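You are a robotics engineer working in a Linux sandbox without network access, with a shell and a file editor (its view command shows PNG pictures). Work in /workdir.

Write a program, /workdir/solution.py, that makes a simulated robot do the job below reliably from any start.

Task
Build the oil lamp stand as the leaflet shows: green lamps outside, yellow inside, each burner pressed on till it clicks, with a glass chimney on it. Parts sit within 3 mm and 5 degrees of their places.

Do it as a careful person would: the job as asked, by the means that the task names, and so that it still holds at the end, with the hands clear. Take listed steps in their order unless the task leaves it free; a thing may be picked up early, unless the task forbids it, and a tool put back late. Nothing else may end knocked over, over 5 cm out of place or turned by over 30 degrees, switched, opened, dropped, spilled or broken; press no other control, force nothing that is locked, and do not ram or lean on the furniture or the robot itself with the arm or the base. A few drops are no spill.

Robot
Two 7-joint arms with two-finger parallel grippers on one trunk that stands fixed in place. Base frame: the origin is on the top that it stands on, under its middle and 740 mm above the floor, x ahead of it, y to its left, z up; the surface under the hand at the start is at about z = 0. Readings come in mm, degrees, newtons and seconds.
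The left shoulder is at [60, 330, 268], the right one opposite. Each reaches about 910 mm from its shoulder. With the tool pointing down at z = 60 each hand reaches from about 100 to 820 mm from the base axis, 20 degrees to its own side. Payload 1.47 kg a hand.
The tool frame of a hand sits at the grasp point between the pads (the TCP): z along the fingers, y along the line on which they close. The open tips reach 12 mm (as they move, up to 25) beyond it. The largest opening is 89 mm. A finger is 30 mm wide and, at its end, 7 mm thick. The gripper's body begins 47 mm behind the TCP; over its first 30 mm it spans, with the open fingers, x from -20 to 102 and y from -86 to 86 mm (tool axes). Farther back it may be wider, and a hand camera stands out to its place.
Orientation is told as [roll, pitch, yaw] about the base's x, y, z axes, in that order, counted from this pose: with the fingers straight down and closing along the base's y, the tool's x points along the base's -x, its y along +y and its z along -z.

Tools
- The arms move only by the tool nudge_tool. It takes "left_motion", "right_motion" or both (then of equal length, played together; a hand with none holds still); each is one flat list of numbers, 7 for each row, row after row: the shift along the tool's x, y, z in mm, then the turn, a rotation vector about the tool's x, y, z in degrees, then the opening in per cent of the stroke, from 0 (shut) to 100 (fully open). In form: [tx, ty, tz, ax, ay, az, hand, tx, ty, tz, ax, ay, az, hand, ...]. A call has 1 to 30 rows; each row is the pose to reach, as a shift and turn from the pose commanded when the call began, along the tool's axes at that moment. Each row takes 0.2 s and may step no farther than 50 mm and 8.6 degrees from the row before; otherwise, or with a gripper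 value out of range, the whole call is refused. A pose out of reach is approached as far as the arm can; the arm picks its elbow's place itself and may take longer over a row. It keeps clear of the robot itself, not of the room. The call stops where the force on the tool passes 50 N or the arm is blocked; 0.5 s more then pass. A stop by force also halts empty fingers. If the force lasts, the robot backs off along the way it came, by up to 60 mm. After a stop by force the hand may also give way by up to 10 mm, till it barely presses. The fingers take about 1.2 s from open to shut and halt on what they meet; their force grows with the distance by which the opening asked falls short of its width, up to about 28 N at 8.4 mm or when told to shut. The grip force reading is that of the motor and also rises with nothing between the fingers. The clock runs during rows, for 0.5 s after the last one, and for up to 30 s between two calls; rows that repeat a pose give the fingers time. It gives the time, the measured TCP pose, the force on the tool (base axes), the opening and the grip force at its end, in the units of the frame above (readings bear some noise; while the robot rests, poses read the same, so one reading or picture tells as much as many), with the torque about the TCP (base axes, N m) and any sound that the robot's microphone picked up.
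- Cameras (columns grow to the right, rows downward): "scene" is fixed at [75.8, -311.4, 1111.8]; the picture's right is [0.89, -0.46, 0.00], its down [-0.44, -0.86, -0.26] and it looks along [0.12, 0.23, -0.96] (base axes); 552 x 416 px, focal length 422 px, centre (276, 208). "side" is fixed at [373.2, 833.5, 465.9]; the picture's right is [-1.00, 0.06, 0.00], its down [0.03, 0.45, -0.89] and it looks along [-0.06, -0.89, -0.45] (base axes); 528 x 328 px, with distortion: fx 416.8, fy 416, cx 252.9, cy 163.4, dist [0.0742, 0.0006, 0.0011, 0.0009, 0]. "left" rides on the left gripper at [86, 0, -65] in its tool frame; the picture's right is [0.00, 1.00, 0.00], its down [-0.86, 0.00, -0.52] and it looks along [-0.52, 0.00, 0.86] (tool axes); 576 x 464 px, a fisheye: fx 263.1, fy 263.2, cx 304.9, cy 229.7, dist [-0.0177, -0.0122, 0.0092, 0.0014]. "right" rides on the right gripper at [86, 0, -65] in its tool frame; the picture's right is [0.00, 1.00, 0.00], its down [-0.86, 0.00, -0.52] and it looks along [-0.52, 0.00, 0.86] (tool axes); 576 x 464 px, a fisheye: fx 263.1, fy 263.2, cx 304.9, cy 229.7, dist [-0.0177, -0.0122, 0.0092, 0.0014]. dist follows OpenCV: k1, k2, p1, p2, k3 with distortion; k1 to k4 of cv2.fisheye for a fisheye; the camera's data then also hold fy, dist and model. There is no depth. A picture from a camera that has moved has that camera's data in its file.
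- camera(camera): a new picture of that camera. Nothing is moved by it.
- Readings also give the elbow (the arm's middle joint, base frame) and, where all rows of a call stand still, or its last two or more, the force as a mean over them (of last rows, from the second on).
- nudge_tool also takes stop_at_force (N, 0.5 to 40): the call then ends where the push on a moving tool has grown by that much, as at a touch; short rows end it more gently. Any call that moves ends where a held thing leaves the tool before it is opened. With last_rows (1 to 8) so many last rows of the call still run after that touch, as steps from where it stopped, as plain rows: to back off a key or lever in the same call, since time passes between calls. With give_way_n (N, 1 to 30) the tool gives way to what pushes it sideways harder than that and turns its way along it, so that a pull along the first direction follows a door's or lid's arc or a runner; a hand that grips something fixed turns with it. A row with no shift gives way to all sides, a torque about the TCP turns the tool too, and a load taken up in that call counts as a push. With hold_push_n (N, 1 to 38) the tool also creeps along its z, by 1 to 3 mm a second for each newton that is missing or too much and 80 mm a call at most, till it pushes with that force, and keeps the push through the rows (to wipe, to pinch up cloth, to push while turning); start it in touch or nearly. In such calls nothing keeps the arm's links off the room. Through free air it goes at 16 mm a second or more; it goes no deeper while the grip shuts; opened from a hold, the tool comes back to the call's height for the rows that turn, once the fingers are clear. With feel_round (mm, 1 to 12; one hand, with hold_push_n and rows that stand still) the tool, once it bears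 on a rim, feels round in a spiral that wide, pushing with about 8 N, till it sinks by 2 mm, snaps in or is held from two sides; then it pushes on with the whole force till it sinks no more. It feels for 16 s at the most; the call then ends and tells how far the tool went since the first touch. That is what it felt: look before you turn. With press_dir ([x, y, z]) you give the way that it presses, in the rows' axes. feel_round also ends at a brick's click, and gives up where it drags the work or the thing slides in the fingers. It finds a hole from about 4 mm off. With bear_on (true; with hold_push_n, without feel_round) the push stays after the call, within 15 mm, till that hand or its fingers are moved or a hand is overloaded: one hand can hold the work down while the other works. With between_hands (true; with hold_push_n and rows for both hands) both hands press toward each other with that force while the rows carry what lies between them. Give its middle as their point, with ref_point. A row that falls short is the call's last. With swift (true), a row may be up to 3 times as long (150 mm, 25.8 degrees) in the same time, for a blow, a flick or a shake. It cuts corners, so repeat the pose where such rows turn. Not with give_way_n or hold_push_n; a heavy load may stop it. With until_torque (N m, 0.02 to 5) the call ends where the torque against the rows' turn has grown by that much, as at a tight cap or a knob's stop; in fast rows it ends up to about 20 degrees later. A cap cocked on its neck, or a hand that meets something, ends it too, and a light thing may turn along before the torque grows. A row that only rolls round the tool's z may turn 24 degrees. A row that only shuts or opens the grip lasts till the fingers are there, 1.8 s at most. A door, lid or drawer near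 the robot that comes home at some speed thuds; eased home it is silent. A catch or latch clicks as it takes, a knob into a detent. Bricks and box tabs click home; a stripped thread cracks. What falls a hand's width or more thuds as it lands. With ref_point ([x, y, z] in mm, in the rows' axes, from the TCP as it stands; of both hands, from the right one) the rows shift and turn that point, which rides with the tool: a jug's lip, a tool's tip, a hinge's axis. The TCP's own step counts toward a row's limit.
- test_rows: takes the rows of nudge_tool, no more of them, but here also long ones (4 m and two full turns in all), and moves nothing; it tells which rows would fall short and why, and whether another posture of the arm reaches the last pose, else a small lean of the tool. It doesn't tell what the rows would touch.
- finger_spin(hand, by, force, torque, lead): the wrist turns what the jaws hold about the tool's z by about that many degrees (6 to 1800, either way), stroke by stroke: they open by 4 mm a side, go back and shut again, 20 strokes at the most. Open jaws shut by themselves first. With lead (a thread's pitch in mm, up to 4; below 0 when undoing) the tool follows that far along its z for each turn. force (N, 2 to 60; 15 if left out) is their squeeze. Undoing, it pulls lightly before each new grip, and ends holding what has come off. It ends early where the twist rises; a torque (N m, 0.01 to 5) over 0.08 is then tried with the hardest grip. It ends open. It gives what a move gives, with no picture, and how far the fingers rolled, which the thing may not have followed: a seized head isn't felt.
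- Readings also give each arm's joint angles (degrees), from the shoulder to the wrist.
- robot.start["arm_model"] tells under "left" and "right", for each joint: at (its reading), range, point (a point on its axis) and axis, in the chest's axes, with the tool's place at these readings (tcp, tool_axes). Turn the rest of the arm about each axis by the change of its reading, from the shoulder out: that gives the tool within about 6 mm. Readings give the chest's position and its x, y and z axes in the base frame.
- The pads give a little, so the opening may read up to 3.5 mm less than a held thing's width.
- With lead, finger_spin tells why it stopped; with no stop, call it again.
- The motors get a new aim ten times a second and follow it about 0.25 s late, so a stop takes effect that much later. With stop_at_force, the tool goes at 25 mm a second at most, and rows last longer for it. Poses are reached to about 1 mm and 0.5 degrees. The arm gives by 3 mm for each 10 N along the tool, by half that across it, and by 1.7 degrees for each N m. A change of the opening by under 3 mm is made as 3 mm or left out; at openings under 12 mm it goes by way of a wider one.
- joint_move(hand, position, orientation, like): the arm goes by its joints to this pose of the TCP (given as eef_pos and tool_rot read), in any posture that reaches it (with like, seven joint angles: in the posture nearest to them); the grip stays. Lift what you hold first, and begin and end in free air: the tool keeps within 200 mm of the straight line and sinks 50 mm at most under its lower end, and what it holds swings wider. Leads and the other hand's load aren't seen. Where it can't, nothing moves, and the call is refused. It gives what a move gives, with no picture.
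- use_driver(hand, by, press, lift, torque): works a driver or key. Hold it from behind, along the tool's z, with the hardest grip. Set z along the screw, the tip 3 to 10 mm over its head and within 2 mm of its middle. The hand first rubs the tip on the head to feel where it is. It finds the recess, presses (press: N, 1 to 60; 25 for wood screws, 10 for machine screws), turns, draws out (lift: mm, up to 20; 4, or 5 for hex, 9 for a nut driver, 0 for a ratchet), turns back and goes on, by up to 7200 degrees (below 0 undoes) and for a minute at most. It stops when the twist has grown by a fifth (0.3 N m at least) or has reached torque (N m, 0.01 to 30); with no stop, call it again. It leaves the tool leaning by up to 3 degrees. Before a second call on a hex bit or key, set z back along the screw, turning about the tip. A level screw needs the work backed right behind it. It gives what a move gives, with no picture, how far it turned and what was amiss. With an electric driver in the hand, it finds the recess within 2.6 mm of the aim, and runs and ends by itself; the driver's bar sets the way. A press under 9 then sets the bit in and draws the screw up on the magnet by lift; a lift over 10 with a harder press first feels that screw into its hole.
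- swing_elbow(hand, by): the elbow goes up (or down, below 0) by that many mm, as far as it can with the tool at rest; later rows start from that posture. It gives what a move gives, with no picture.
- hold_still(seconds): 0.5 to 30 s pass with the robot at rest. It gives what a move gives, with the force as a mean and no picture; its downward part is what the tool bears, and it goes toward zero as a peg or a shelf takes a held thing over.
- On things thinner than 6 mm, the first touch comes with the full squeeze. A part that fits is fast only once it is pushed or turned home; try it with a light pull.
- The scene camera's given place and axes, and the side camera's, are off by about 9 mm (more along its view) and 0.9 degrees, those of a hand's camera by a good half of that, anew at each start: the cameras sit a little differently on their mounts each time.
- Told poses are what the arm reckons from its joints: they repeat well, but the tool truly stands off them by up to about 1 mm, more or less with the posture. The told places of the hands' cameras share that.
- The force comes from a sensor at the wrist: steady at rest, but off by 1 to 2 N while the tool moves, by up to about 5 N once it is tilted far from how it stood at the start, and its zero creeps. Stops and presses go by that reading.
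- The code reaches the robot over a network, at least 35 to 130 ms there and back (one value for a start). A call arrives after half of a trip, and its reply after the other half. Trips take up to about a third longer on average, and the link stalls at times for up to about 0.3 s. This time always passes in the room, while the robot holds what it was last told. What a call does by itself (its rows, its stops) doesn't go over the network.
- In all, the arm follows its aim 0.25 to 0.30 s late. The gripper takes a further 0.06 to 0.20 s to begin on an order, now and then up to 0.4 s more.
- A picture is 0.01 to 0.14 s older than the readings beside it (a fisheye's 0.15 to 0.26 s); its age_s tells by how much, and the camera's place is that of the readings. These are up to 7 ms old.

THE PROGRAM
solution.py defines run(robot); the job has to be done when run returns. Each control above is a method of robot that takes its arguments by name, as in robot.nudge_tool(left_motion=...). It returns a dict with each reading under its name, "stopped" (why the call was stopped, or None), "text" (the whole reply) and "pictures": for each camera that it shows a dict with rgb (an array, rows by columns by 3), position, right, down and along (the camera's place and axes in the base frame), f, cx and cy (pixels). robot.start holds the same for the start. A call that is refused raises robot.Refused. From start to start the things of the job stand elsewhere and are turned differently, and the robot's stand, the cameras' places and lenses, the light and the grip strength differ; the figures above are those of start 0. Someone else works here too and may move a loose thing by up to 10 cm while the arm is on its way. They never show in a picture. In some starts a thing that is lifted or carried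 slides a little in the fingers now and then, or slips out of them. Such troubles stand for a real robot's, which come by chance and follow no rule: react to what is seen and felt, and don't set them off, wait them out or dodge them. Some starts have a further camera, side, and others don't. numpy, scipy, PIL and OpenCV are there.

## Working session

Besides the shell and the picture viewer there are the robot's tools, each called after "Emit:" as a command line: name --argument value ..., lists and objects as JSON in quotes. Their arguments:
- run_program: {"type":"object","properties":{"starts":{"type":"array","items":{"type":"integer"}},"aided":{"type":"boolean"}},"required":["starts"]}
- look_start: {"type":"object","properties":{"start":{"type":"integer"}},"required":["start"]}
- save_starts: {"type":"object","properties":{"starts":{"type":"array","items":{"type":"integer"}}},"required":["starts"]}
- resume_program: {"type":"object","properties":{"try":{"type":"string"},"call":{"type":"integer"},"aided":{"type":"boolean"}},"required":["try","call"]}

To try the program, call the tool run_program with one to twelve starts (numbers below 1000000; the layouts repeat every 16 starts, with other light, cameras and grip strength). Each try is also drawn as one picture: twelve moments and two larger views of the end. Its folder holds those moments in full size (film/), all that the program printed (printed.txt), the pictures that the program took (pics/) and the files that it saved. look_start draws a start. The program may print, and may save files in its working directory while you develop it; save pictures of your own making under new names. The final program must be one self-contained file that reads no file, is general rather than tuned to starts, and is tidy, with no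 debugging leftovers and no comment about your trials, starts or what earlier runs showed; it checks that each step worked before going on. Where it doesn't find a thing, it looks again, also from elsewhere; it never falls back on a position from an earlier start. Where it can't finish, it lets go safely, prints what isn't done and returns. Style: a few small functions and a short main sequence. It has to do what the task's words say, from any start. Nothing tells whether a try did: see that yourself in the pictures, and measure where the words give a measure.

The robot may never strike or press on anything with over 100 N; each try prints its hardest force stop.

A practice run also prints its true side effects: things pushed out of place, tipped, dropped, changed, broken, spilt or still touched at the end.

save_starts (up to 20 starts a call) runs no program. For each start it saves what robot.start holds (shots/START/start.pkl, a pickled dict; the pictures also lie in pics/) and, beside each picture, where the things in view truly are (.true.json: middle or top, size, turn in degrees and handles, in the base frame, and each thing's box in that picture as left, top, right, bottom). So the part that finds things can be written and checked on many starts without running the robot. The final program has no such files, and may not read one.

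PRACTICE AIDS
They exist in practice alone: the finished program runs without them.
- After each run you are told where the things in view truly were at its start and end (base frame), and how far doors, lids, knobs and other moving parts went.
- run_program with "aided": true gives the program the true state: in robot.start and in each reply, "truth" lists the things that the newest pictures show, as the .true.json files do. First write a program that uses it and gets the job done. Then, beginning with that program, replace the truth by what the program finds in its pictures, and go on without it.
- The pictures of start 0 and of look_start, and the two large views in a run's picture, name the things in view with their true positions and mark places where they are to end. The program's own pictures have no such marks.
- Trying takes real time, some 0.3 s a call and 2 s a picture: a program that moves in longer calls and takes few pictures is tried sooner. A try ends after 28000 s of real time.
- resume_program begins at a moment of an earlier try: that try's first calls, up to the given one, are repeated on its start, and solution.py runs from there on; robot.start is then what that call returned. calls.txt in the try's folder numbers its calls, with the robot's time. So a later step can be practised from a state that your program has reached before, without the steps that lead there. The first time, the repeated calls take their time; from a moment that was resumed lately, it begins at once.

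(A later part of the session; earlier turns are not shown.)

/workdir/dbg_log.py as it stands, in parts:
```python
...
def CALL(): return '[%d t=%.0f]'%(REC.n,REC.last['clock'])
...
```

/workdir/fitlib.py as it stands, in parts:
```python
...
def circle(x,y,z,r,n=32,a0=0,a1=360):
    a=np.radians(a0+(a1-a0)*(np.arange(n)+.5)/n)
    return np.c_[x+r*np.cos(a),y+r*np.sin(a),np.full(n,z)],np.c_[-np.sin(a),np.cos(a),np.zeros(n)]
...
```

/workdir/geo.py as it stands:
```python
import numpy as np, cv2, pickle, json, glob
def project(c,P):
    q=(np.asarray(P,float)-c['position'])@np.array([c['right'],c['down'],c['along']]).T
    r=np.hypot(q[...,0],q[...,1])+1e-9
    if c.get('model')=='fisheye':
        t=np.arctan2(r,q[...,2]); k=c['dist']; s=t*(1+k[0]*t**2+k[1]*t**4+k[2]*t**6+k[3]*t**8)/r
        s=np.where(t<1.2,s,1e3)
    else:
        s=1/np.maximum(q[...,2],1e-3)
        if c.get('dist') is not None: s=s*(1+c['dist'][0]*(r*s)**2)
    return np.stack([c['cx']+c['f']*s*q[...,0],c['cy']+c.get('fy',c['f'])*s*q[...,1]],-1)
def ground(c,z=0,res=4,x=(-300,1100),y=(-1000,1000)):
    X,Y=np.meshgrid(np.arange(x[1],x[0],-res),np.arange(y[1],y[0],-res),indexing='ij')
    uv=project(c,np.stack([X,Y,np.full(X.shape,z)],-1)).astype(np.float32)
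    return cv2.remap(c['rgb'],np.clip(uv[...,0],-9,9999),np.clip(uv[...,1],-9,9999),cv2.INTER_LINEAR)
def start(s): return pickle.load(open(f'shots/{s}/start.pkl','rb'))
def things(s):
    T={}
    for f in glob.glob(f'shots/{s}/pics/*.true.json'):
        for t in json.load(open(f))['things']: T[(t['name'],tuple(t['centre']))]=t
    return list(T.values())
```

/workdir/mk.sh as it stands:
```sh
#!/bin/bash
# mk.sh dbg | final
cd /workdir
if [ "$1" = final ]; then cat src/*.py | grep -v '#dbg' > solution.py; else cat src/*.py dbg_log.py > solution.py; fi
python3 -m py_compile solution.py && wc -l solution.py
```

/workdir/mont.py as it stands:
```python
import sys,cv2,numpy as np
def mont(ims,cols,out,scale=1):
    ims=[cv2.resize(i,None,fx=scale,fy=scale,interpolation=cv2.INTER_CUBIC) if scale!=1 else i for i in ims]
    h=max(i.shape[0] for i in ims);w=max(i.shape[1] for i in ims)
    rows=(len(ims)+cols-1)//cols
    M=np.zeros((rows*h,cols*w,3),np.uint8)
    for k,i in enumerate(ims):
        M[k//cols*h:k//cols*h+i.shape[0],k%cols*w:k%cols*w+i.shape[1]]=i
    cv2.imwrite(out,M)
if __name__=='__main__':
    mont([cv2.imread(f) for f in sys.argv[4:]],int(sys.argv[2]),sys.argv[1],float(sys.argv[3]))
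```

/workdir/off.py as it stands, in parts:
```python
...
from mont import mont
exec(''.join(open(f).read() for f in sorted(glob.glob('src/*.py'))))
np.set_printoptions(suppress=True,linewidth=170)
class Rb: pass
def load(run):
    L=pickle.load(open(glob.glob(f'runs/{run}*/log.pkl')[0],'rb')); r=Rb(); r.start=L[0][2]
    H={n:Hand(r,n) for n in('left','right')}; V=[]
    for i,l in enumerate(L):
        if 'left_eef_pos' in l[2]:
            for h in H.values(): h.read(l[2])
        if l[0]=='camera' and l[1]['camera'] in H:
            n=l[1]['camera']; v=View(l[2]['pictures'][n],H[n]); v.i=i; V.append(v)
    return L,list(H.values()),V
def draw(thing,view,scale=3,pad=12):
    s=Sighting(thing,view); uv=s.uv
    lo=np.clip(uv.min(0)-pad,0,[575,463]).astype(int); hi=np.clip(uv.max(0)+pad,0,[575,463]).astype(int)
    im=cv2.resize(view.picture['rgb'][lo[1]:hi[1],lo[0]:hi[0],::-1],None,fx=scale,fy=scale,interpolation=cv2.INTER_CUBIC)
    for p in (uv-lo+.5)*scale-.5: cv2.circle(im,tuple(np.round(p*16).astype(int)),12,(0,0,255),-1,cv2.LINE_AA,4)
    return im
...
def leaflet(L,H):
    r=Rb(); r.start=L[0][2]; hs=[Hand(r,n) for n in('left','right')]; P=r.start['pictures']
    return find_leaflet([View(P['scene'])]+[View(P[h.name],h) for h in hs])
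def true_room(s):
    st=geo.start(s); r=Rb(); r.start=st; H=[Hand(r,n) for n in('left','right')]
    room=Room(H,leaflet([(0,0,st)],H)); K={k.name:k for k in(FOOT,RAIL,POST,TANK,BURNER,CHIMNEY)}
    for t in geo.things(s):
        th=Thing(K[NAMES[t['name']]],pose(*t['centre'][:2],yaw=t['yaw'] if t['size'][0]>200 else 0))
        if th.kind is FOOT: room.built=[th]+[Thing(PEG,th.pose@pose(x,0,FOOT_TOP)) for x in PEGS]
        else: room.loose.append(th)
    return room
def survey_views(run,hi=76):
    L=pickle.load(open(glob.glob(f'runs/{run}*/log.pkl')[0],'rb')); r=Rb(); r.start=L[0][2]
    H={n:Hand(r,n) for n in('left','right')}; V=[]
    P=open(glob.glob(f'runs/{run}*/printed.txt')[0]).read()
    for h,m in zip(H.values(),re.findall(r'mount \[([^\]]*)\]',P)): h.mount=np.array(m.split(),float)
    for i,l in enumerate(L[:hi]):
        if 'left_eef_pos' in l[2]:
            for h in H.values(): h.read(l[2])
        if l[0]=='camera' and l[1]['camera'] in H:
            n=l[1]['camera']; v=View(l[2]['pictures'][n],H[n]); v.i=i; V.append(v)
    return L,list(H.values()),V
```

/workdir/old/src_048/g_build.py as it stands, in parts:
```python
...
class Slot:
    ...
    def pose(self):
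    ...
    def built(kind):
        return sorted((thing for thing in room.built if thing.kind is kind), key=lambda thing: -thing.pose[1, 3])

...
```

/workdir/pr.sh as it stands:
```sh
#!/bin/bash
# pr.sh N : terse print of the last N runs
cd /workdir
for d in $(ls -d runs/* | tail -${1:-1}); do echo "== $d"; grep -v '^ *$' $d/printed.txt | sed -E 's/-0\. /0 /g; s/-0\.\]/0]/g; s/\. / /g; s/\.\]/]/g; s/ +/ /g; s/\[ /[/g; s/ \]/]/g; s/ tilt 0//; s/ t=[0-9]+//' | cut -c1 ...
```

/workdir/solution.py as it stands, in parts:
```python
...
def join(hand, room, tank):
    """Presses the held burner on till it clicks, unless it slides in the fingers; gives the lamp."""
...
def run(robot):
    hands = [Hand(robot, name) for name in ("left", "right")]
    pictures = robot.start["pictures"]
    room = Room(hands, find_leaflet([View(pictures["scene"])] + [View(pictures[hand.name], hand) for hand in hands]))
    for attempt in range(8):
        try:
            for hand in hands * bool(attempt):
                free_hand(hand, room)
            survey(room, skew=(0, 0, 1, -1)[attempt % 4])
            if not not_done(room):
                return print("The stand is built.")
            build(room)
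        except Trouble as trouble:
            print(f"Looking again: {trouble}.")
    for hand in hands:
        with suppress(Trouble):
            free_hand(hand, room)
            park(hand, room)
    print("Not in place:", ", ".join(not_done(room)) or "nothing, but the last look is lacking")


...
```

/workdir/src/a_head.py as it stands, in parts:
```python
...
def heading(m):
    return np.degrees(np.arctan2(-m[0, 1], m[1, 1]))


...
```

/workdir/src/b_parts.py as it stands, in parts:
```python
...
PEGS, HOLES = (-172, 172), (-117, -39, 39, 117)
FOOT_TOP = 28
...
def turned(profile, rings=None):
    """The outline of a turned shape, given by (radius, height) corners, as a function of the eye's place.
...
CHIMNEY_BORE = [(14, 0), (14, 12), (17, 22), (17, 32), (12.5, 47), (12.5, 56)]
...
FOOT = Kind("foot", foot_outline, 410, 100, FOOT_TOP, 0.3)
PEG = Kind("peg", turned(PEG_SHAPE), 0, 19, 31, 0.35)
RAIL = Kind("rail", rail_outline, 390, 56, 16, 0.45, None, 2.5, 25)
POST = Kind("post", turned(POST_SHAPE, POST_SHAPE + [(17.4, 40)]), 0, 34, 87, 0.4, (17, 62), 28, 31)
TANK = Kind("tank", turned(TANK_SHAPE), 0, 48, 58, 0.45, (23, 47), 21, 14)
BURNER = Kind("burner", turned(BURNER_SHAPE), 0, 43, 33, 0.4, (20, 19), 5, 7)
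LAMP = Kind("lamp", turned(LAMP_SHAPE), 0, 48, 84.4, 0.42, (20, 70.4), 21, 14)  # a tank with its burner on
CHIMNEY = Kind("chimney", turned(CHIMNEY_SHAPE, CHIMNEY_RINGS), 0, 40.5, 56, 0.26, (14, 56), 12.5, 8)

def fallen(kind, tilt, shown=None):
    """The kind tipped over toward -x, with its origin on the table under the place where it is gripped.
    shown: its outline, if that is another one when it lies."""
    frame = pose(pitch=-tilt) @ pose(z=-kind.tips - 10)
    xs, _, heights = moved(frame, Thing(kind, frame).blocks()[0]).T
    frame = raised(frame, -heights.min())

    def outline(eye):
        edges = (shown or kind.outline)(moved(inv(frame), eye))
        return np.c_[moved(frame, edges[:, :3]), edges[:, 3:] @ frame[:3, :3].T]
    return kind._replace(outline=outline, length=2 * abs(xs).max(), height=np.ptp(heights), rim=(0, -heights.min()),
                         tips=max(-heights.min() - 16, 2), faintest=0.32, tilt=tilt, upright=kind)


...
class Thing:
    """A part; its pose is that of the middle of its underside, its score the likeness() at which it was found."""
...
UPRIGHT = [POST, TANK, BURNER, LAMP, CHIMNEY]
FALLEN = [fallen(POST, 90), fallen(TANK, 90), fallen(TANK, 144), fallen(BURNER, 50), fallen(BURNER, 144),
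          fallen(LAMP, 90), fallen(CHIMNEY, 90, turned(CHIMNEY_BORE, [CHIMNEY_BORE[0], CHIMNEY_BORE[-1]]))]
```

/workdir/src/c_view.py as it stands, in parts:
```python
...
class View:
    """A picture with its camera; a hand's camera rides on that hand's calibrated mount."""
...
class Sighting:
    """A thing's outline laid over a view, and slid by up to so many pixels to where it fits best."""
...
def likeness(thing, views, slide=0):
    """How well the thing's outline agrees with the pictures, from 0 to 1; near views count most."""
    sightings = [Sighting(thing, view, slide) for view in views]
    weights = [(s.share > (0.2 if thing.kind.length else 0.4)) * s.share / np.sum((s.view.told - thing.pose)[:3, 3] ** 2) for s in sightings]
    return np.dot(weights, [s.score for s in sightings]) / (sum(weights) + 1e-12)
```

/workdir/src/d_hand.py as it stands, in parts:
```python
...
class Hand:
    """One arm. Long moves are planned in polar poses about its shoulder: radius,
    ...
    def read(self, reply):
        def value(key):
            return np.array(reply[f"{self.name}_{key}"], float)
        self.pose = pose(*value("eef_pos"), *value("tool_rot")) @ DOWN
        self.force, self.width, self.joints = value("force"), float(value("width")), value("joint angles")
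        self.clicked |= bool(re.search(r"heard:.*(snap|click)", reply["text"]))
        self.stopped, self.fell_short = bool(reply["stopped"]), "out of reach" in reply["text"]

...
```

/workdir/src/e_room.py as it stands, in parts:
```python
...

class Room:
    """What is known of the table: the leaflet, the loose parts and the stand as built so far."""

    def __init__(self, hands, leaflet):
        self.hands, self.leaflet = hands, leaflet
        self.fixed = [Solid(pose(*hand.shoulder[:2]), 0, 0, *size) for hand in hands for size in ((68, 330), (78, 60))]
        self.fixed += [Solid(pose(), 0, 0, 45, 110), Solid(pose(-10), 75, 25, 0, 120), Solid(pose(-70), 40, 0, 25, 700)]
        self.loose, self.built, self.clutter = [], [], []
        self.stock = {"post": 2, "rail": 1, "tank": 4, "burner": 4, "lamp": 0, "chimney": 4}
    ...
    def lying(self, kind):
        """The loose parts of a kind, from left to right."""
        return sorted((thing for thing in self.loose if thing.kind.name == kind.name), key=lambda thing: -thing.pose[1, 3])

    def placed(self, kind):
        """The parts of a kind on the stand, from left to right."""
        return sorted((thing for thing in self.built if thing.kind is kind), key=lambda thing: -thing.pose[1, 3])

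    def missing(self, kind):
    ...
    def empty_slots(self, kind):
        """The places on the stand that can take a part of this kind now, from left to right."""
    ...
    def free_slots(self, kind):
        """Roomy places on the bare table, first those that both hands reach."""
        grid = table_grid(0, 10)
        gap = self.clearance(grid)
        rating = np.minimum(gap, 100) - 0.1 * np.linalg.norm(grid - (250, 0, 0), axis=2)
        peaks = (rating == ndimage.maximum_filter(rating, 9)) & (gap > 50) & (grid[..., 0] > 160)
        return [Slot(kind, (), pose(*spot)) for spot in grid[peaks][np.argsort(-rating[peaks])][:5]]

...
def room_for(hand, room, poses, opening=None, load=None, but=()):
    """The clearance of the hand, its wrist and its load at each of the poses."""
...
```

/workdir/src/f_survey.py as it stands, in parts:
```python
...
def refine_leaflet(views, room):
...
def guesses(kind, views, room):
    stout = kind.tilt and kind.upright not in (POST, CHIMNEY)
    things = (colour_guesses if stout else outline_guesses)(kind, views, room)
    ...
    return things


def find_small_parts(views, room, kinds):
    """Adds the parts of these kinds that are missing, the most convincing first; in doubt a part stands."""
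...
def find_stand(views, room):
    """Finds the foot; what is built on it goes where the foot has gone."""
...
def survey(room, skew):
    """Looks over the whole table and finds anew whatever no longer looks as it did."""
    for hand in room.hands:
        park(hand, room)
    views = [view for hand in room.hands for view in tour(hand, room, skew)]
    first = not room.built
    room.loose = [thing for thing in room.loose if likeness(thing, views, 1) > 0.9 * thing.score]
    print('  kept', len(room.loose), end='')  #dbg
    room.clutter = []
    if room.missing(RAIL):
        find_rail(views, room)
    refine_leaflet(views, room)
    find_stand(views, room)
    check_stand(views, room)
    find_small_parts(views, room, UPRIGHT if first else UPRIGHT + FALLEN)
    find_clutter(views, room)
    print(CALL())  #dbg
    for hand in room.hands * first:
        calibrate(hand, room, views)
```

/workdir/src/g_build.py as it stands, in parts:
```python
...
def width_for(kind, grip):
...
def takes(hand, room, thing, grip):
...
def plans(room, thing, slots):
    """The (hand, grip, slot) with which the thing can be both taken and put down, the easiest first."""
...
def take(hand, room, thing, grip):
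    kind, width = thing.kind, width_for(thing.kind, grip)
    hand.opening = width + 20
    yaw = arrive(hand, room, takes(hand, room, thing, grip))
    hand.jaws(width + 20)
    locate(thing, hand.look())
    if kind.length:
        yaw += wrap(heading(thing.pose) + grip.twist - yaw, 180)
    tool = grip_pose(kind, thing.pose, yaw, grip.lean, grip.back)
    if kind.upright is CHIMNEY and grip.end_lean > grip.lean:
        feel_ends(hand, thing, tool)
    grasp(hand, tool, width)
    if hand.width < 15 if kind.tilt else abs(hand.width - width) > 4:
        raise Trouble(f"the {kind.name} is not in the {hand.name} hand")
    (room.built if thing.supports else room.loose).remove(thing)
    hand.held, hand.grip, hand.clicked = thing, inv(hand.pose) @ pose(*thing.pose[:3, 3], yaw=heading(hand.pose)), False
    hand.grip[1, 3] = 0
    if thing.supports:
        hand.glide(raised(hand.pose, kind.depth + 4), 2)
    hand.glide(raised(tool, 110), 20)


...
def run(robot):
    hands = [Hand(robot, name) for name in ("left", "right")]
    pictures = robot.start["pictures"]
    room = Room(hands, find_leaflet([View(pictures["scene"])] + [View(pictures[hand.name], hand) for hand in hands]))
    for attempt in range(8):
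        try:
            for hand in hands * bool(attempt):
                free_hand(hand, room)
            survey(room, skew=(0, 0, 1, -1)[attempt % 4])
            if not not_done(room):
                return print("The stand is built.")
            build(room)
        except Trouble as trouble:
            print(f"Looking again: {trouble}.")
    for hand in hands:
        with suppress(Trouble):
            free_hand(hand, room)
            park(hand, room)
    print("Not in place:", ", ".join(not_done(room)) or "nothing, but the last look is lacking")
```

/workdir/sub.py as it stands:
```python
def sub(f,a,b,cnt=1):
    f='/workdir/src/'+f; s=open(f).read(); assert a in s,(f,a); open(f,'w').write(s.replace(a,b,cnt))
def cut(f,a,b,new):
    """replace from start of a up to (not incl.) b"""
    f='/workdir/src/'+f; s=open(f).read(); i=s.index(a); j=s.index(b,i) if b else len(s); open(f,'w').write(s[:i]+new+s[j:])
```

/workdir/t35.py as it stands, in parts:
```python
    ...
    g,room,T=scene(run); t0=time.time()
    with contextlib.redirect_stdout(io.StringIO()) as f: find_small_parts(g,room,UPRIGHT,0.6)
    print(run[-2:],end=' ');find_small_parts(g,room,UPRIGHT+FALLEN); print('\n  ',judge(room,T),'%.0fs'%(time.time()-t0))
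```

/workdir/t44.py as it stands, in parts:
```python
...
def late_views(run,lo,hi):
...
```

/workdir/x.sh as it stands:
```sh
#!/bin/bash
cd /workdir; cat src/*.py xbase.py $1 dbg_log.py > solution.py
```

```bash
cd /workdir && python3 - <<'E'
from sub import sub
sub('g_build.py','if hand.width < 15 if kind.tilt else abs(hand.width - width) > 4:','if abs(hand.width - width) > (width - 15 if kind.tilt else 4):')
s=open('t35.py').read()
s=s.replace("find_small_parts(g,room,UPRIGHT,0.6)","pass").replace("print(run[-2:],end=' ');find_small_parts(g,room,UPRIGHT+FALLEN); print('\\n  ',","print(run[-2:],end=' ')\n    with contextlib.redirect_stdout(io.StringIO()): find_small_parts(g,room,UPRIGHT+FALLEN)\n    print(['%s%d:%.2f'%(t.kind.name[:2],t.kind.tilt,t.score) for t in room.loose if t.kind.tilt],'up min %.2f'%min(t.score-t.kind.faintest for t in room.loose if not t.kind.tilt),")
open('t35.py','w').write(s)
E
cat > t45.py <<'E'
from t44 import *
import io,contextlib
for lo,hi in ((368,454),(730,814)):
    L0,H,V=late_views('059_start88',lo,hi)
    room=Room(H,leaflet([L0],H)); refine_leaflet(V,room); find_stand(V,room)
    room.stock.update(post=0,rail=0,tank=0,burner=0,lamp=1,chimney=4); room.built.append(Thing(RAIL,room.built[0].pose@pose(z=90))); room.built+=[Thing(TANK,room.built[0].pose@pose(x,z=122)) for x in HOLES]
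    t0=time.time(); find_small_parts(V,room,UPRIGHT+FALLEN); print(time.time()-t0)
    for t in room.loose:
        if t.kind.tilt:
            t0=time.time(); print(t.pose[:2,3],heading(t.pose),[(p[0].name,tuple(p[1]),round(room_for(p[0],room,takes(p[0],room,t,p[1])[0][1],width_for(t.kind,p[1])+20,but=[t]).min())) for p in plans(room,t,room.free_slots(LAMP)[:1])],time.time()-t0)
    del V
E
OMP_NUM_THREADS=1 python3 t45.py & OMP_NUM_THREADS=1 python3 t35.py 0 1 2 3 4 5 6 7; wait
```

```text
  leaflet [-13.   1.   0.  -0.  -0.  -5.] 0.77  foot [354.9   9.1] 93.6 0.27 
Still running in the background as job /tmp/bash_jobs.1000/2e070f5a003b (pid 917).Traceback (most recent call last):
  File "/workdir/t45.py", line 5, in <module>
    room=Room(H,leaflet([L0],H)); refine_leaflet(V,room); find_stand(V,room)
                                                          ~~~~~~~~~~^^^^^^^^
  File "<string>", line 826, in find_stand
off.Trouble: the foot is not to be seen
```

```bash
cat /tmp/bash_jobs.1000/2e070f5a003b/stdout | cut -c1-900
```

```text
  leaflet [-13.   1.   0.  -0.  -0.  -5.] 0.77  foot [354.9   9.1] 93.6 0.27 
69 ['ch90:0.57', 'ta90:0.53', 'po90:0.53'] up min 0.17 [] 92s
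73 ['bu144:0.63', 'ta144:0.55', 'po90:0.55', 'ch90:0.54', 'ch90:0.35'] up min 0.11 [] 85s
72 ['ta90:0.54', 'bu144:0.45', 'ch90:0.45', 'ch90:0.45', 'po90:0.42'] up min 0.12 [] 87s
74 ['ch90:0.48', 'ch90:0.47'] up min 0.13 ['MISS burner51 [578.0, -160.0]'] 75s
75 ['ta90:0.54', 'bu144:0.53', 'po90:0.53'] up min 0.11 [] 76s
76 ['bu144:0.54', 'po90:0.51', 'bu50:0.47'] up min 0.13 [] 72s
77 ['ch90:0.42', 'ch90:0.41'] up min 0.14 [] 76s
78 ['po90:0.49', 'ch90:0.43', 'ta90:0.42', 'ch90:0.41'] up min 0.12 [] 78s
```

```bash
cd /workdir && sed -i 's/refine_leaflet(V,room); find_stand(V,room)/refine_leaflet(V,room); room.built=true_room(8).built; find_stand(V,room)/' t45.py && python3 t45.py
```

```text
  leaflet [-13.   1.   0.  -0.  -0.  -5.] 0.77  foot [354.9   9.1] 93.6 0.27 
ch  566 268 0.48, ch  506 -225 0.47, ch  362 -271 0.42, ch  156 262 0.39, lag90 4 238 0.35, 27.12994956970215
[  3.54332541 238.24542739] 29.36842058276754 [('left', (-15, -15, 30, 0), 24), ('left', (-28, -28, 30, 7), 32), ('left', (-28, -28, 0, 7), 8), ('left', (45, 45, 180, 7), 9)] 0.4351351261138916
  leaflet [-13.   1.   0.   0.  -0.  -5.] 0.81  foot [354.7   9. ] 93.6 0.24 
ch  506 -225 0.49, ch  566 268 0.46, ch  362 -271 0.43, ch  155 262 0.39, lag90 3 238 0.34, 24.93300485610962
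[  3.4323518  237.56472958] 29.57054219108252 [('left', (-15, -15, 30, 0), 25), ('left', (-28, -28, 30, 7), 32), ('left', (-28, -28, 0, 7), 8), ('left', (45, 45, 180, 7), 10)] 0.378140926361084
```

```bash
cd /workdir && cat > t46.py <<'E'
from t44 import *
import io,contextlib
L0,H,V=late_views('059_start88',730,814)
t=Thing(FALLEN[5],pose(3.4,237.6,yaw=29.5)); ims=[draw(t,v,5,14) for v in V if v.i in(754,757,760,763)]
h=max(i.shape[0] for i in ims); cv2.imwrite('v/a.png',np.hstack([np.pad(i,((0,h-i.shape[0]),(0,4),(0,0))) for i in ims]))
del V
for s in (80,81,82,83):
    L0,H,V=late_views('058_start%d'%s,0,80)
    room=true_room(s%16); room.hands=H; refine_leaflet(V,room)
    out=[]
    for k in FALLEN[1:6]:
        T=guesses(k,V,room); out.append('%s%d %s'%(k.name,k.tilt,sorted([(round(float(likeness(t,V,1)),2),*t.pose[:2,3].astype(int).tolist()) for t in T])[-1:]))
    print(s,*out); del V
E
python3 t46.py
```

```text
  leaflet [-10.   9.   0.   0.  -0.  -1.] 0.8280 tank90 [] tank144 [] burner50 [] burner144 [] lamp90 []
  leaflet [-22.  -3.   0.   0.  -0.   2.] 0.7881 tank90 [(0.18, 733, -395)] tank144 [(0.31, 722, -441)] burner50 [(0.35, 712, -399)] burner144 [(0.34, 705, -397)] lamp90 [(0.16, 714, -442)]
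  leaflet [ -8. -12.   0.   0.  -0.  -0.] 0.882 tank90 [(0.18, 730, -392)] tank144 [(0.27, 718, -390)] burner50 [(0.26, 707, -380)] burner144 [(0.21, 717, -391)] lamp90 [(0.15, 726, -389)]
  leaflet [-18.  29.   0.  -0.  -0.   1.] 0.6983 tank90 [] tank144 [] burner50 [] burner144 [] lamp90 []
```

View /workdir/v/a.png

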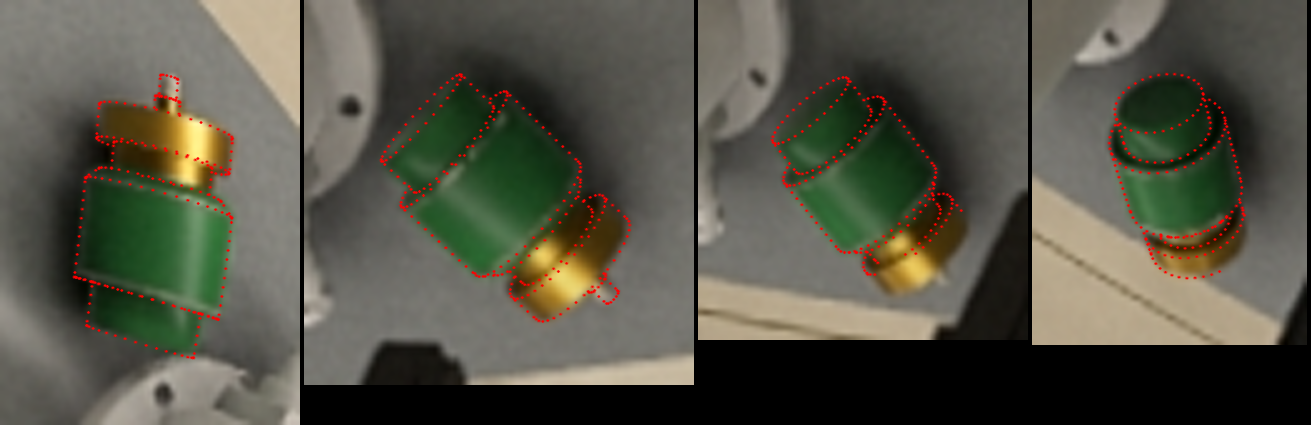

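```bash
cd /workdir && python3 - <<'E'
from sub import sub
B='b_parts.py'
sub(B,'def fallen(kind, tilt, shown=None):','def fallen(kind, tilt, faintest, shown=None):')
sub(B,'faintest=0.32, tilt','faintest=faintest, tilt')
sub(B,'''FALLEN = [fallen(POST, 90), fallen(TANK, 90), fallen(TANK, 144), fallen(BURNER, 50), fallen(BURNER, 144),
          fallen(LAMP, 90), fallen(CHIMNEY, 90, turned(CHIMNEY_BORE, [CHIMNEY_BORE[0], CHIMNEY_BORE[-1]]))]''',
'''FALLEN = [fallen(POST, 90, 0.32), fallen(TANK, 90, 0.24), fallen(TANK, 144, 0.34),
          fallen(BURNER, 50, 0.34), fallen(BURNER, 144, 0.34), fallen(LAMP, 90, 0.24),
          fallen(CHIMNEY, 90, 0.32, turned(CHIMNEY_BORE, [CHIMNEY_BORE[0], CHIMNEY_BORE[-1]]))]''')
E
cat xbase.py; grep -E "mount|leaflet" runs/059_start88/printed.txt | head -4 | cut -c1-200
cat > mkres.py <<'E'
"""mkres.py RUN LAMPS: solution.py that takes the job up in the middle"""
import sys,glob,re,subprocess
import numpy as np
run,lamps=sys.argv[1],int(sys.argv[2])
P=open(glob.glob(f'runs/{run}*/printed.txt')[0]).read()
M=[[float(x) for x in m.split()] for m in re.findall(r'mount \[([^\]]*)\]',P)[:2]]
from off import true_room,heading
s=int(re.search(r'start(\d+)',glob.glob(f'runs/{run}*')[0])[1]); R=true_room(s%16)
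src=''.join(open(f).read() for f in sorted(glob.glob('src/*.py')))
a=src.index('    pictures = robot.start["pictures"]'); b=src.index('    for attempt in range')
f=R.built[0].pose
src=src[:a]+f'''    room = Room(hands, pose({R.leaflet[0,3]},{R.leaflet[1,3]},yaw={heading(R.leaflet)}))
    for h,m in zip(hands,{M}): h.mount=np.array(m)
    foot=Thing(FOOT,pose({f[0,3]},{f[1,3]},yaw={heading(f)})); room.built=[foot] + [Thing(PEG, foot.pose @ pose(x, 0, FOOT_TOP)) for x in PEGS]
    room.stock.update(tank={4-lamps},burner={4-lamps},lamp={lamps})
'''+src[b:]
open('solution.py','w').write(src+open('dbg_log.py').read())
E
python3 mkres.py 059_start88 4; sed -n '728,733p' runs/059_start88/calls.txt | cut -c1-100
```

```text
def mk(robot,name):
    h=Hand.__new__(Hand); h.robot=robot; h.name=name; h.side=1 if name=='left' else -1; h.shoulder=np.array([60,330*h.side,268.]); h.mount=np.zeros(6); h.held=None; h.opening=0; h.clicked=False
    h.read(robot.hold_still(seconds=0.5)); h.aim=h.pose; h.opening=h.width; return h
def st(h,tag=''):
    r=REC.last; T=[(t['name'][-4:-2],*map(int,t['centre']),t['tilt']) for t in r.get('truth',[]) if t['centre'][2]>60]
    print(tag,h.pose[:3,3].round(1),h.force,' '.join('%s%d,%d,%d/%d'%t for t in T))
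def bad(): return 'thud' in REC.last['text'] or 'passed its limit' in REC.last['text']
def along(x,z,yaw,w,y=0): return pose(432,32,0,yaw=96)@pose(x,y,z+tip_reach(w),yaw=yaw)@DOWN
def go(h,ps,**o):
    h.read(h.robot.nudge_tool(**h.rows(ps),**o)); h.aim=ps[-1] if not h.stopped else h.pose
def where(h,tag):
    h.robot.camera(camera='scene'); print(tag,h.pose[:3,3].round(1),h.force,' '.join('%s%d,%d,%d/%d'%(t['name'][-4:-2],*t['centre'],t['tilt']) for t in REC.last['truth'] if t['centre'][2]>60 or 'tank' in t['name']))
def bear(hand,limit):
    start, rest, steer = hand.pose, hand.force, np.zeros(3)
    slant = 0.4 * unit((hand.shoulder - start[:3, 3]) * (1, 1, 0))
    for _ in range(40):
        force, drift = hand.force - rest, (hand.pose - start)[:3, 3]
        if force[2] > limit: break
        if force[2] > 1: steer += (0.2 * force - 0.4 * drift) * (1, 1, 0)
        spring = max(hand.pose[2, 3] - hand.aim[2, 3], 0)
        spring += min(1 + 0.3 * spring, 2.5)
        hand.play([pose(*steer + spring * slant + (0, 0, drift[2] - spring)) @ start] * 2)
def hover(h,tool,z=300):
    q=h.polar_of(tool); p=h.polar(); q[2]=z
    for k in (1,2): h.swing(p+(q-p)*k/2)
  leaflet [-13.   1.   0.  -0.  -0.  -5.] 0.8  foot [354.3   9. ] 93.6 0.76 
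  mount [ 3.9   4.78 -3.21  0.24 -0.62 -0.22] [98 t=133]
  mount [ 5.4   0.44 -5.26  0.05 -0.53  0.4 ] [115 t=161]
  kept 7  leaflet [-0. -0.  0. -0. -0.  0.] 0.77  foot [354.9   9.1] 93.6 0.27 
728 1117.8 s nudge_tool
729 1118.8 s nudge_tool
730 1120.2 s nudge_tool
731 1121.2 s nudge_tool
732 1122.8 s nudge_tool
733 1125.2 s joint_move
```

Emit:
resume_program --try "059_start88" --call 730

```text
start 88: the program ran to its end; ended at 2061 s after 649 calls; force stops 0; side effects: none; picture: runs/060_start88/film.png
truly, at the start (base frame, mm): stand foot middle [354.0, 9.0, 30.0], turned -86.0 degrees; bamboo post middle [477.0, 221.0, 44.0], turned 174.0 degrees; bamboo post middle [502.0, -52.0, 44.0], turned 72.0 degrees; bamboo rail middle [201.0, 13.0, 8.0], turned 90.0 degrees; lamp tank middle [282.0, -268.0, 29.0], turned 174.0 degrees; lamp chimney middle [361.0, -271.0, 28.0], turned 149.0 degrees; lamp tank middle [346.0, 511.0, 29.0], turned 86.0 degrees; lamp chimney middle [567.0, 268.0, 28.0], turned 127.0 degrees; lamp tank middle [500.0, -153.0, 29.0], turned 164.0 degrees; lamp chimney middle [155.0, 263.0, 28.0], turned 83.0 degrees; lamp tank middle [257.0, 297.0, 29.0], turned 61.0 degrees; lamp chimney middle [505.0, -225.0, 28.0], turned 63.0 degrees; wick burner middle [431.0, 367.0, 17.0], turned 63.0 degrees; wick burner middle [313.0, -377.0, 17.0], turned 150.0 degrees; wick burner middle [251.0, 416.0, 17.0], turned -96.0 degrees; wick burner middle [537.0, -374.0, 17.0], turned -101.0 degrees
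truly, at the end (base frame, mm): stand foot middle [354.0, 9.0, 30.0], turned -86.0 degrees; bamboo post middle [344.0, 180.0, 72.0], turned 178.0 degrees; bamboo post middle [364.0, -162.0, 72.0], turned 72.0 degrees; bamboo rail middle [354.0, 9.0, 98.0], turned 93.0 degrees; lamp tank middle [347.0, 126.0, 121.0], turned 159.0 degrees; lamp chimney middle [361.0, -271.0, 28.0], turned 149.0 degrees; lamp tank middle [352.0, 48.0, 121.0], turned 22.0 degrees; lamp chimney middle [567.0, 268.0, 28.0], turned 127.0 degrees; lamp tank middle [356.0, -30.0, 121.0], turned -177.0 degrees; lamp chimney middle [155.0, 263.0, 28.0], turned 83.0 degrees; lamp tank middle [4.0, 239.0, 24.0], turned -61.0 degrees; lamp chimney middle [505.0, -225.0, 28.0], turned 63.0 degrees; wick burner middle [352.0, 48.0, 160.0], turned 22.0 degrees; wick burner middle [347.0, 126.0, 160.0], turned -180.0 degrees; wick burner middle [-29.0, 220.0, 24.0], turned 119.0 degrees; wick burner middle [356.0, -30.0, 160.0], turned 4.0 degrees
```

```bash
cd /workdir && ./pr.sh 1 300 | head -50
```

```text
== runs/060_start88
 kept 0 rail [358.3 -5.7] 93.2 0.1 [array([3.9 , 4.78, -3.21, 0.24, -0.62, -0.22]), array([5.4 , 0.44, -5.26, 0.05, -0.53, 0.4])]
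 leaflet [-6 17 0 0 0 -1] 0.81 foot [354.7 9] 93.6 0.25 
-po 0.16 -po 0.18 
ch 506 -225 0.48, ch 566 268 0.45, ch 362 -271 0.43, ch 156 262 0.40, lag90 3 237 0.32, cl [722 -422] 43[82]
Looking again: no post stands ready for its place.
 kept 5 rail [364.6 3.1] 93.5 0.1 [array([3.9 , 4.78, -3.21, 0.24, -0.62, -0.22]), array([5.4 , 0.44, -5.26, 0.05, -0.53, 0.4])]
 leaflet [0 0 0 0 0 0] 0.81 foot [354.8 8.8] 93.6 0.24 
-po 0.16 -po 0.19 
cl [722 -422] 43[164]
Looking again: no post stands ready for its place.
 kept 5 rail [375.9 52.2] 95.2 0.12 [array([3.9 , 4.78, -3.21, 0.24, -0.62, -0.22]), array([5.4 , 0.44, -5.26, 0.05, -0.53, 0.4])]
 leaflet [0 -4 0 0 0 0] 0.8 foot [354.4 9.6] 93.5 0.27 
-po 0.16 -po 0.22 
cl [708 -434] 22[246]
Looking again: no post stands ready for its place.
 kept 5 rail [364.9 14] 87.8 0.06 [array([3.9 , 4.78, -3.21, 0.24, -0.62, -0.22]), array([5.4 , 0.44, -5.26, 0.05, -0.53, 0.4])]
 leaflet [-1 3 0 0 0 0] 0.85 foot [354.8 9.2] 93.6 0.29 
-po 0.18 -po 0.23 
cl [714 -416] 41[322]
Looking again: no post stands ready for its place.
 kept 5 rail [358.8 -4.3] 93.3 0.1 [array([3.9 , 4.78, -3.21, 0.24, -0.62, -0.22]), array([5.4 , 0.44, -5.26, 0.05, -0.53, 0.4])]
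 leaflet [0 1 0 0 0 0] 0.81 foot [354.8 8.8] 93.6 0.24 
-po 0.15 -po 0.19 
cl [722 -422] 43[404]
Looking again: no post stands ready for its place.
 kept 5 rail [350.1 -3.8] 93.0 0.1 [array([3.9 , 4.78, -3.21, 0.24, -0.62, -0.22]), array([5.4 , 0.44, -5.26, 0.05, -0.53, 0.4])]
 leaflet [0 0 0 0 0 0] 0.8 foot [354.8 9.1] 93.6 0.25 
-po 0.15 -po 0.19 
cl [722 -422] 43[486]
Looking again: no post stands ready for its place.
 kept 5 rail [375.4 65.8] 95.3 0.13 [array([3.9 , 4.78, -3.21, 0.24, -0.62, -0.22]), array([5.4 , 0.44, -5.26, 0.05, -0.53, 0.4])]
 leaflet [0 -4 0 0 0 0] 0.8 foot [354.4 9] 93.6 0.27 
-po 0.17 -po 0.20 
cl [704 -434] 23[568]
Looking again: no post stands ready for its place.
 kept 5 rail [378.3 8] 93.1 0.14 [array([3.9 , 4.78, -3.21, 0.24, -0.62, -0.22]), array([5.4 , 0.44, -5.26, 0.05, -0.53, 0.4])]
 leaflet [-1 3 0 0 0 0] 0.86 foot [354.7 9.1] 93.7 0.29 
-po 0.20 -po 0.23 
cl [716 -418] 40[645]
Looking again: no post stands ready for its place.
Not in place: 2 of 2 posts, 1 of 1 rails, 4 of 4 lamps, 4 of 4 chimneys
```

```bash
cd /workdir && python3 - <<'E'
from sub import sub
sub('f_survey.py','''    print(CALL())  #dbg
    for hand in room.hands * first:
''','''    print(CALL())  #dbg
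    if first and not any(map(room.missing, UPRIGHT)):
        room.fixed += room.clutter
    for hand in room.hands * first:
''')
s=open('mkres.py').read()
s=s.replace("    room.stock.update(","    for kind in (POST,RAIL): room.built+=[Thing(kind,s.pose(),None,s.supports) for s in room.empty_slots(kind)]\n    room.stock.update(")
open('mkres.py','w').write(s)
E
python3 mkres.py 059_start88 4
```

```text
(no output)
```

Emit:
resume_program --try "059_start88" --call 730

```text
start 88: the program ran to its end; ended at 1858 s after 511 calls; force stops 0; side effects: none; picture: runs/061_start88/film.png
truly, at the start (base frame, mm): stand foot middle [354.0, 9.0, 30.0], turned -86.0 degrees; bamboo post middle [477.0, 221.0, 44.0], turned 174.0 degrees; bamboo post middle [502.0, -52.0, 44.0], turned 72.0 degrees; bamboo rail middle [201.0, 13.0, 8.0], turned 90.0 degrees; lamp tank middle [282.0, -268.0, 29.0], turned 174.0 degrees; lamp chimney middle [361.0, -271.0, 28.0], turned 149.0 degrees; lamp tank middle [346.0, 511.0, 29.0], turned 86.0 degrees; lamp chimney middle [567.0, 268.0, 28.0], turned 127.0 degrees; lamp tank middle [500.0, -153.0, 29.0], turned 164.0 degrees; lamp chimney middle [155.0, 263.0, 28.0], turned 83.0 degrees; lamp tank middle [257.0, 297.0, 29.0], turned 61.0 degrees; lamp chimney middle [505.0, -225.0, 28.0], turned 63.0 degrees; wick burner middle [431.0, 367.0, 17.0], turned 63.0 degrees; wick burner middle [313.0, -377.0, 17.0], turned 150.0 degrees; wick burner middle [251.0, 416.0, 17.0], turned -96.0 degrees; wick burner middle [537.0, -374.0, 17.0], turned -101.0 degrees
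truly, at the end (base frame, mm): stand foot middle [354.0, 9.0, 30.0], turned -86.0 degrees; bamboo post middle [344.0, 180.0, 72.0], turned 178.0 degrees; bamboo post middle [364.0, -162.0, 72.0], turned 72.0 degrees; bamboo rail middle [354.0, 9.0, 98.0], turned 93.0 degrees; lamp tank middle [347.0, 126.0, 121.0], turned 159.0 degrees; lamp chimney middle [362.0, -108.0, 181.0], turned -39.0 degrees; lamp tank middle [352.0, 48.0, 121.0], turned 22.0 degrees; lamp chimney middle [346.0, 125.0, 181.0], turned 97.0 degrees; lamp tank middle [357.0, -30.0, 121.0], turned -177.0 degrees; lamp chimney middle [351.0, 47.0, 181.0], turned 22.0 degrees; lamp tank middle [362.0, -108.0, 121.0], turned -147.0 degrees; lamp chimney middle [357.0, -29.0, 181.0], turned 79.0 degrees; wick burner middle [352.0, 48.0, 160.0], turned 22.0 degrees; wick burner middle [347.0, 126.0, 160.0], turned -180.0 degrees; wick burner middle [362.0, -108.0, 160.0], turned -1.0 degrees; wick burner middle [357.0, -30.0, 160.0], turned 4.0 degrees
```

```bash
cd /workdir && ./pr.sh 1 260 | head -60
```

```text
== runs/061_start88
 kept 0 leaflet [-6 17 0 0 0 -1] 0.8 foot [354.8 8.9] 93.7 0.25 
+ra 0.49 -la 0.69 -la 0.65 -la 0.65 -la 0.11 -ta 0.14 -ch 0.14 -ch 0.15 -ch 0.19 
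ch 506 -225 0.47, ch 566 268 0.46, ch 362 -271 0.44, ch 156 262 0.38, lag90 4 237 0.31, cl [722 -422] 43[82]
lamp 90 [4 237] -> [200 0 0] [82] plans l-15/-15/30/0
 see lamp [-0.5 1.2 0.9] 0.56 [92]
 grip 55.2 [0.2 0.2 -0.1] [96]
 down [197.8 -1.4 41.7] [-0.2 0.1 -0.1] [103]
Looking again: no lamp stands ready for its place.
 kept 4 leaflet [0 0 0 0 0 0] 0.8 foot [354.9 9.3] 93.6 0.24 
+la 0.64 +la 0.64 +la 0.69 -la 0.11 -ta 0.13 -ch 0.14 -ch 0.18 -ch 0.20 
lag90 187 -13 0.42, cl [722 -420] 41[191]
lamp 90 [187 -13] -> [180 140 0] [191] plans l-28/62/0/0
 see lamp [0.4 0.2 -0.1] 0.56 [199]
 grip 47.2 [0 -0.1 -0.1] [203]
 down [169.2 139.6 36.7] [0.3 -0.3 0.3] [210]
lamp [181 140] -> [362 -108 92] [212] plans l0
 see lamp [0.3 0.1 0] 0.69 [219]
 grip 47.2 [0 0 -0.2] [223]
 slid 0.0 0.55 [229]
 see rail [-0.1 -0.1 -0.5] 0.93 [229]
 touch [0.1 0 -0.4 0.1 -0.1 0.2] [-0.1 -0.1 -0.6] [232]
 centre [1.1 -0.1]
 see lamp [0.4 -1 0] 0.72 [237]
chimney [566 268] -> [346 126 154] [237] plans l0
 see chimney [-0.4 0.6 0] 0.57 [243]
 grip 40.8 [0.2 0.5 0.2] [247]
 slid 0.0 0.51 [253]
 see lamp [0.8 0.7 0] 0.77 [253]
 touch [-0.3 -0.1 0 0 -0.1 -0.3] [0.3 0.3 -0.2] [256]
 centre [-0.8 -0.7]
 see chimney [-1.3 0.4 0] 0.68 [261]
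chimney [156 262] -> [351 48 154] [261] plans l-15
 see chimney [-0.8 0.2 0] 0.59 [267]
 grip 40.0 [0.3 0 0.2] [271]
 slid -0.5 0.48 [277]
 see lamp [0.1 -0.6 0] 0.71 [277]
 touch [-0.2 0.7 0.3 0 -0.1 0] [-0.2 0.4 -0.5] [280]
 centre [-0.1 0.6]
 see chimney [-0.7 0.4 0] 0.65 [285]
chimney [506 -225] -> [357 -30 154] [285] plans r0
 see chimney [-0.2 0.1 0] 0.59 [295]
 grip 0.0 [-0.4 -0.3 0] [299]
Looking again: the chimney is not in the right hand.
 kept 1 leaflet [0 -4 0 0 0 0] 0.78 foot [354.4 8.8] 93.5 0.28 
+ch 0.56 +ch 0.55 +la 0.66 +la 0.67 -ch 0.14 -ch 0.14 
ch 503 -172 0.46, ch 90 -66 -675 0.43, cl [-190 732] 28[384]
chimney [503 -172] -> [357 -30 154] [384] plans r0
 see chimney [0 0.3 0] 0.56 [391]
 grip 40.4 [-0.8 -0.3 0.3] [395]
 slid -1.0 0.37 [401]
 see lamp [-0.2 0.6 0] 0.7 [401]
 touch [-0.5 0.5 0.6 -0.1 0.3 -0.5] [-0.7 -0.5 0.1] [404]
 centre [0.2 -0.6]
 see chimney [-0.2 0.6 0] 0.68 [409]
chimney [362 -271] -> [362 -107 154] [409] plans r0
 see chimney [-0.7 0.3 0] 0.56 [415]
 grip 40.0 [-0.9 -0.5 0.4] [419]
 slid -1.0 0.32 [425]
 see lamp [-0.4 0.3 0] 0.78 [425]
```

```bash
cd /workdir && python3 - <<'E'
from sub import sub
sub('e_room.py','''        return sorted((thing for thing in self.loose if thing.kind.name == kind.name), key=lambda thing: -thing.pose[1, 3])
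''','''        return of_kind(self.loose, kind)
''')
sub('e_room.py','''        return sorted((thing for thing in self.built if thing.kind is kind), key=lambda thing: -thing.pose[1, 3])
''','''        return of_kind(self.built, kind)
''')
sub('e_room.py','''        """The loose parts of a kind, from left to right."""
''','')
sub('e_room.py','''        """The parts of a kind on the stand, from left to right."""
''','')
sub('e_room.py','''class Room:''','''def of_kind(things, kind):
    """The things of a kind, standing or fallen, from left to right."""
    return sorted((thing for thing in things if thing.kind.name == kind.name), key=lambda thing: -thing.pose[1, 3])


class Room:''')
sub('g_build.py','range(8):','range(12):')
E
cat > t47.py <<'E'
from t44 import *
L=pickle.load(open('runs/061_start88/log.pkl','rb')); r=Rb(); r.start=L[0][2]
H={n:Hand(r,n) for n in('left','right')}; V=[]
for h,m in zip(H.values(),([3.9,4.78,-3.21,.24,-.62,-.22],[5.4,.44,-5.26,.05,-.53,.4])): h.mount=np.array(m)
for i,l in enumerate(L[:385]):
    if 'left_eef_pos' in l[2]:
        for h in H.values(): h.read(l[2])
    if i>300 and l[0]=='camera': v=View(l[2]['pictures'][l[1]['camera']],H[l[1]['camera']]); v.i=i; V.append(v)
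t=max((Thing(FALLEN[6],pose(-66,-675,yaw=a)) for a in range(0,360,10)),key=lambda t:likeness(t,V,1)); ims=[]
for v in V:
    s=Sighting(t,v,1)
    if s.share>.4:
        print(v.i,round(s.share,2),round(float(s.score),2),round(np.linalg.norm((v.told-t.pose)[:3,3])),end=' | ')
        im=v.picture['rgb'][...,::-1].copy()
        for p in s.uv: cv2.circle(im,tuple(p.round().astype(int)),0,(0,0,255),-1)
        ims.append(cv2.resize(im,None,fx=.5,fy=.5,interpolation=cv2.INTER_AREA))
cv2.imwrite('v/a.png',np.hstack(ims[:4]))
print()
for p in ((106,653),(312,735),(-42,-154),(771,498),(479,-639),(155,-601),(-10,213),(0,-600),(-66,-675),(250,0)):
    t=Thing(CHIMNEY,pose(*p)); S=[Sighting(t,v) for v in V]
    w=[(s.share>.4)*s.share*400**2/np.sum((s.view.told-t.pose)[:3,3]**2) for s in S]; print(p,sum(s.share>.4 for s in S),round(sum(w),2),end=' | ')
E
python3 t47.py
```

```text
358 0.75 0.17 879 | 361 1.0 0.24 959 | 382 1.0 0.58 341 | 
(106, 653) 4 3.49 | (312, 735) 8 5.61 | (-42, -154) 11 4.73 | (771, 498) 4 1.64 | (479, -639) 6 4.69 | (155, -601) 10 6.09 | (-10, 213) 10 4.96 | (0, -600) 6 2.72 | (-66, -675) 3 1.5 | (250, 0) 14 12.0 | 
```

View /workdir/v/a.png

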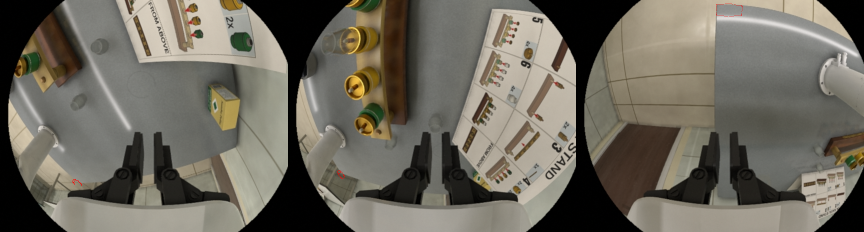

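```bash
cd /workdir && cat > t48.py <<'E'
import resource,tracemalloc
from t44 import *
import io,contextlib
def rss(): return resource.getrusage(0).ru_maxrss//1024
print('import',rss())
L=pickle.load(open('runs/058_start81/log.pkl','rb'))[:80]; pickle.dump(L,open('v/short.pkl','wb'))
E
python3 t48.py; cat > t48.py <<'E'
import resource
from off import *
def rss(): return resource.getrusage(0).ru_maxrss//1024
print('import',rss())
L=pickle.load(open('v/short.pkl','rb')); r=Rb(); r.start=L[0][2]; H={n:Hand(r,n) for n in('left','right')}; V=[]
print('log',rss()); room=Room(list(H.values()),leaflet(L,H)); print('leaflet',rss())
for i,l in enumerate(L):
    if 'left_eef_pos' in l[2]:
        for h in H.values(): h.read(l[2])
    if l[0]=='camera': V.append(View(l[2]['pictures'][l[1]['camera']],H[l[1]['camera']]))
print('views',len(V),rss())
for f in (find_rail,refine_leaflet,find_stand,lambda v,r:find_small_parts(v,r,UPRIGHT),find_clutter):
    t0=time.time(); f(V,room); print('\n',f.__name__,rss(),round(time.time()-t0))
E
python3 t48.py 2>&1 | cut -c1-330
```

```text
import 90
import 90
log 108
leaflet 155
views 23 362
  rail [188.8  11.5] 80.7 0.96  [array([ 2.24,  1.15, -3.21, -0.02,  0.08, -0.31]), array([-2.5 , -0.34,  2.18, -0.  , -0.65, -0.35])]

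 find_rail 387 2
  leaflet [ -6. -11.   0.   0.  -0.   2.] 0.78
 refine_leaflet 387 0
  foot [385.8 -16.6] 95.7 0.75 

 find_stand 387 2
tay 324 -377 0.78, tay 200 272 0.75, tag 396 318 0.72, tag 255 -300 0.69, bu  524 22 0.65, bu  440 -332 0.65, bu  519 -157 0.65, po  516 -48 0.62, po  138 -432 0.61, bu  260 367 0.61, ch  361 412 0.55, ch  497 134 0.44, ch  556 -298 0.42, ch  164 -250 0.38, 
 <lambda> 448 21
cl [ 737. -413.] 56cl [ 776. -500.] 22
 find_clutter 448 1
```

```bash
cd /workdir && ./mk.sh dbg && mkdir -p old/src_062 && cp src/*.py old/src_062/
```

```text
1330 solution.py
```

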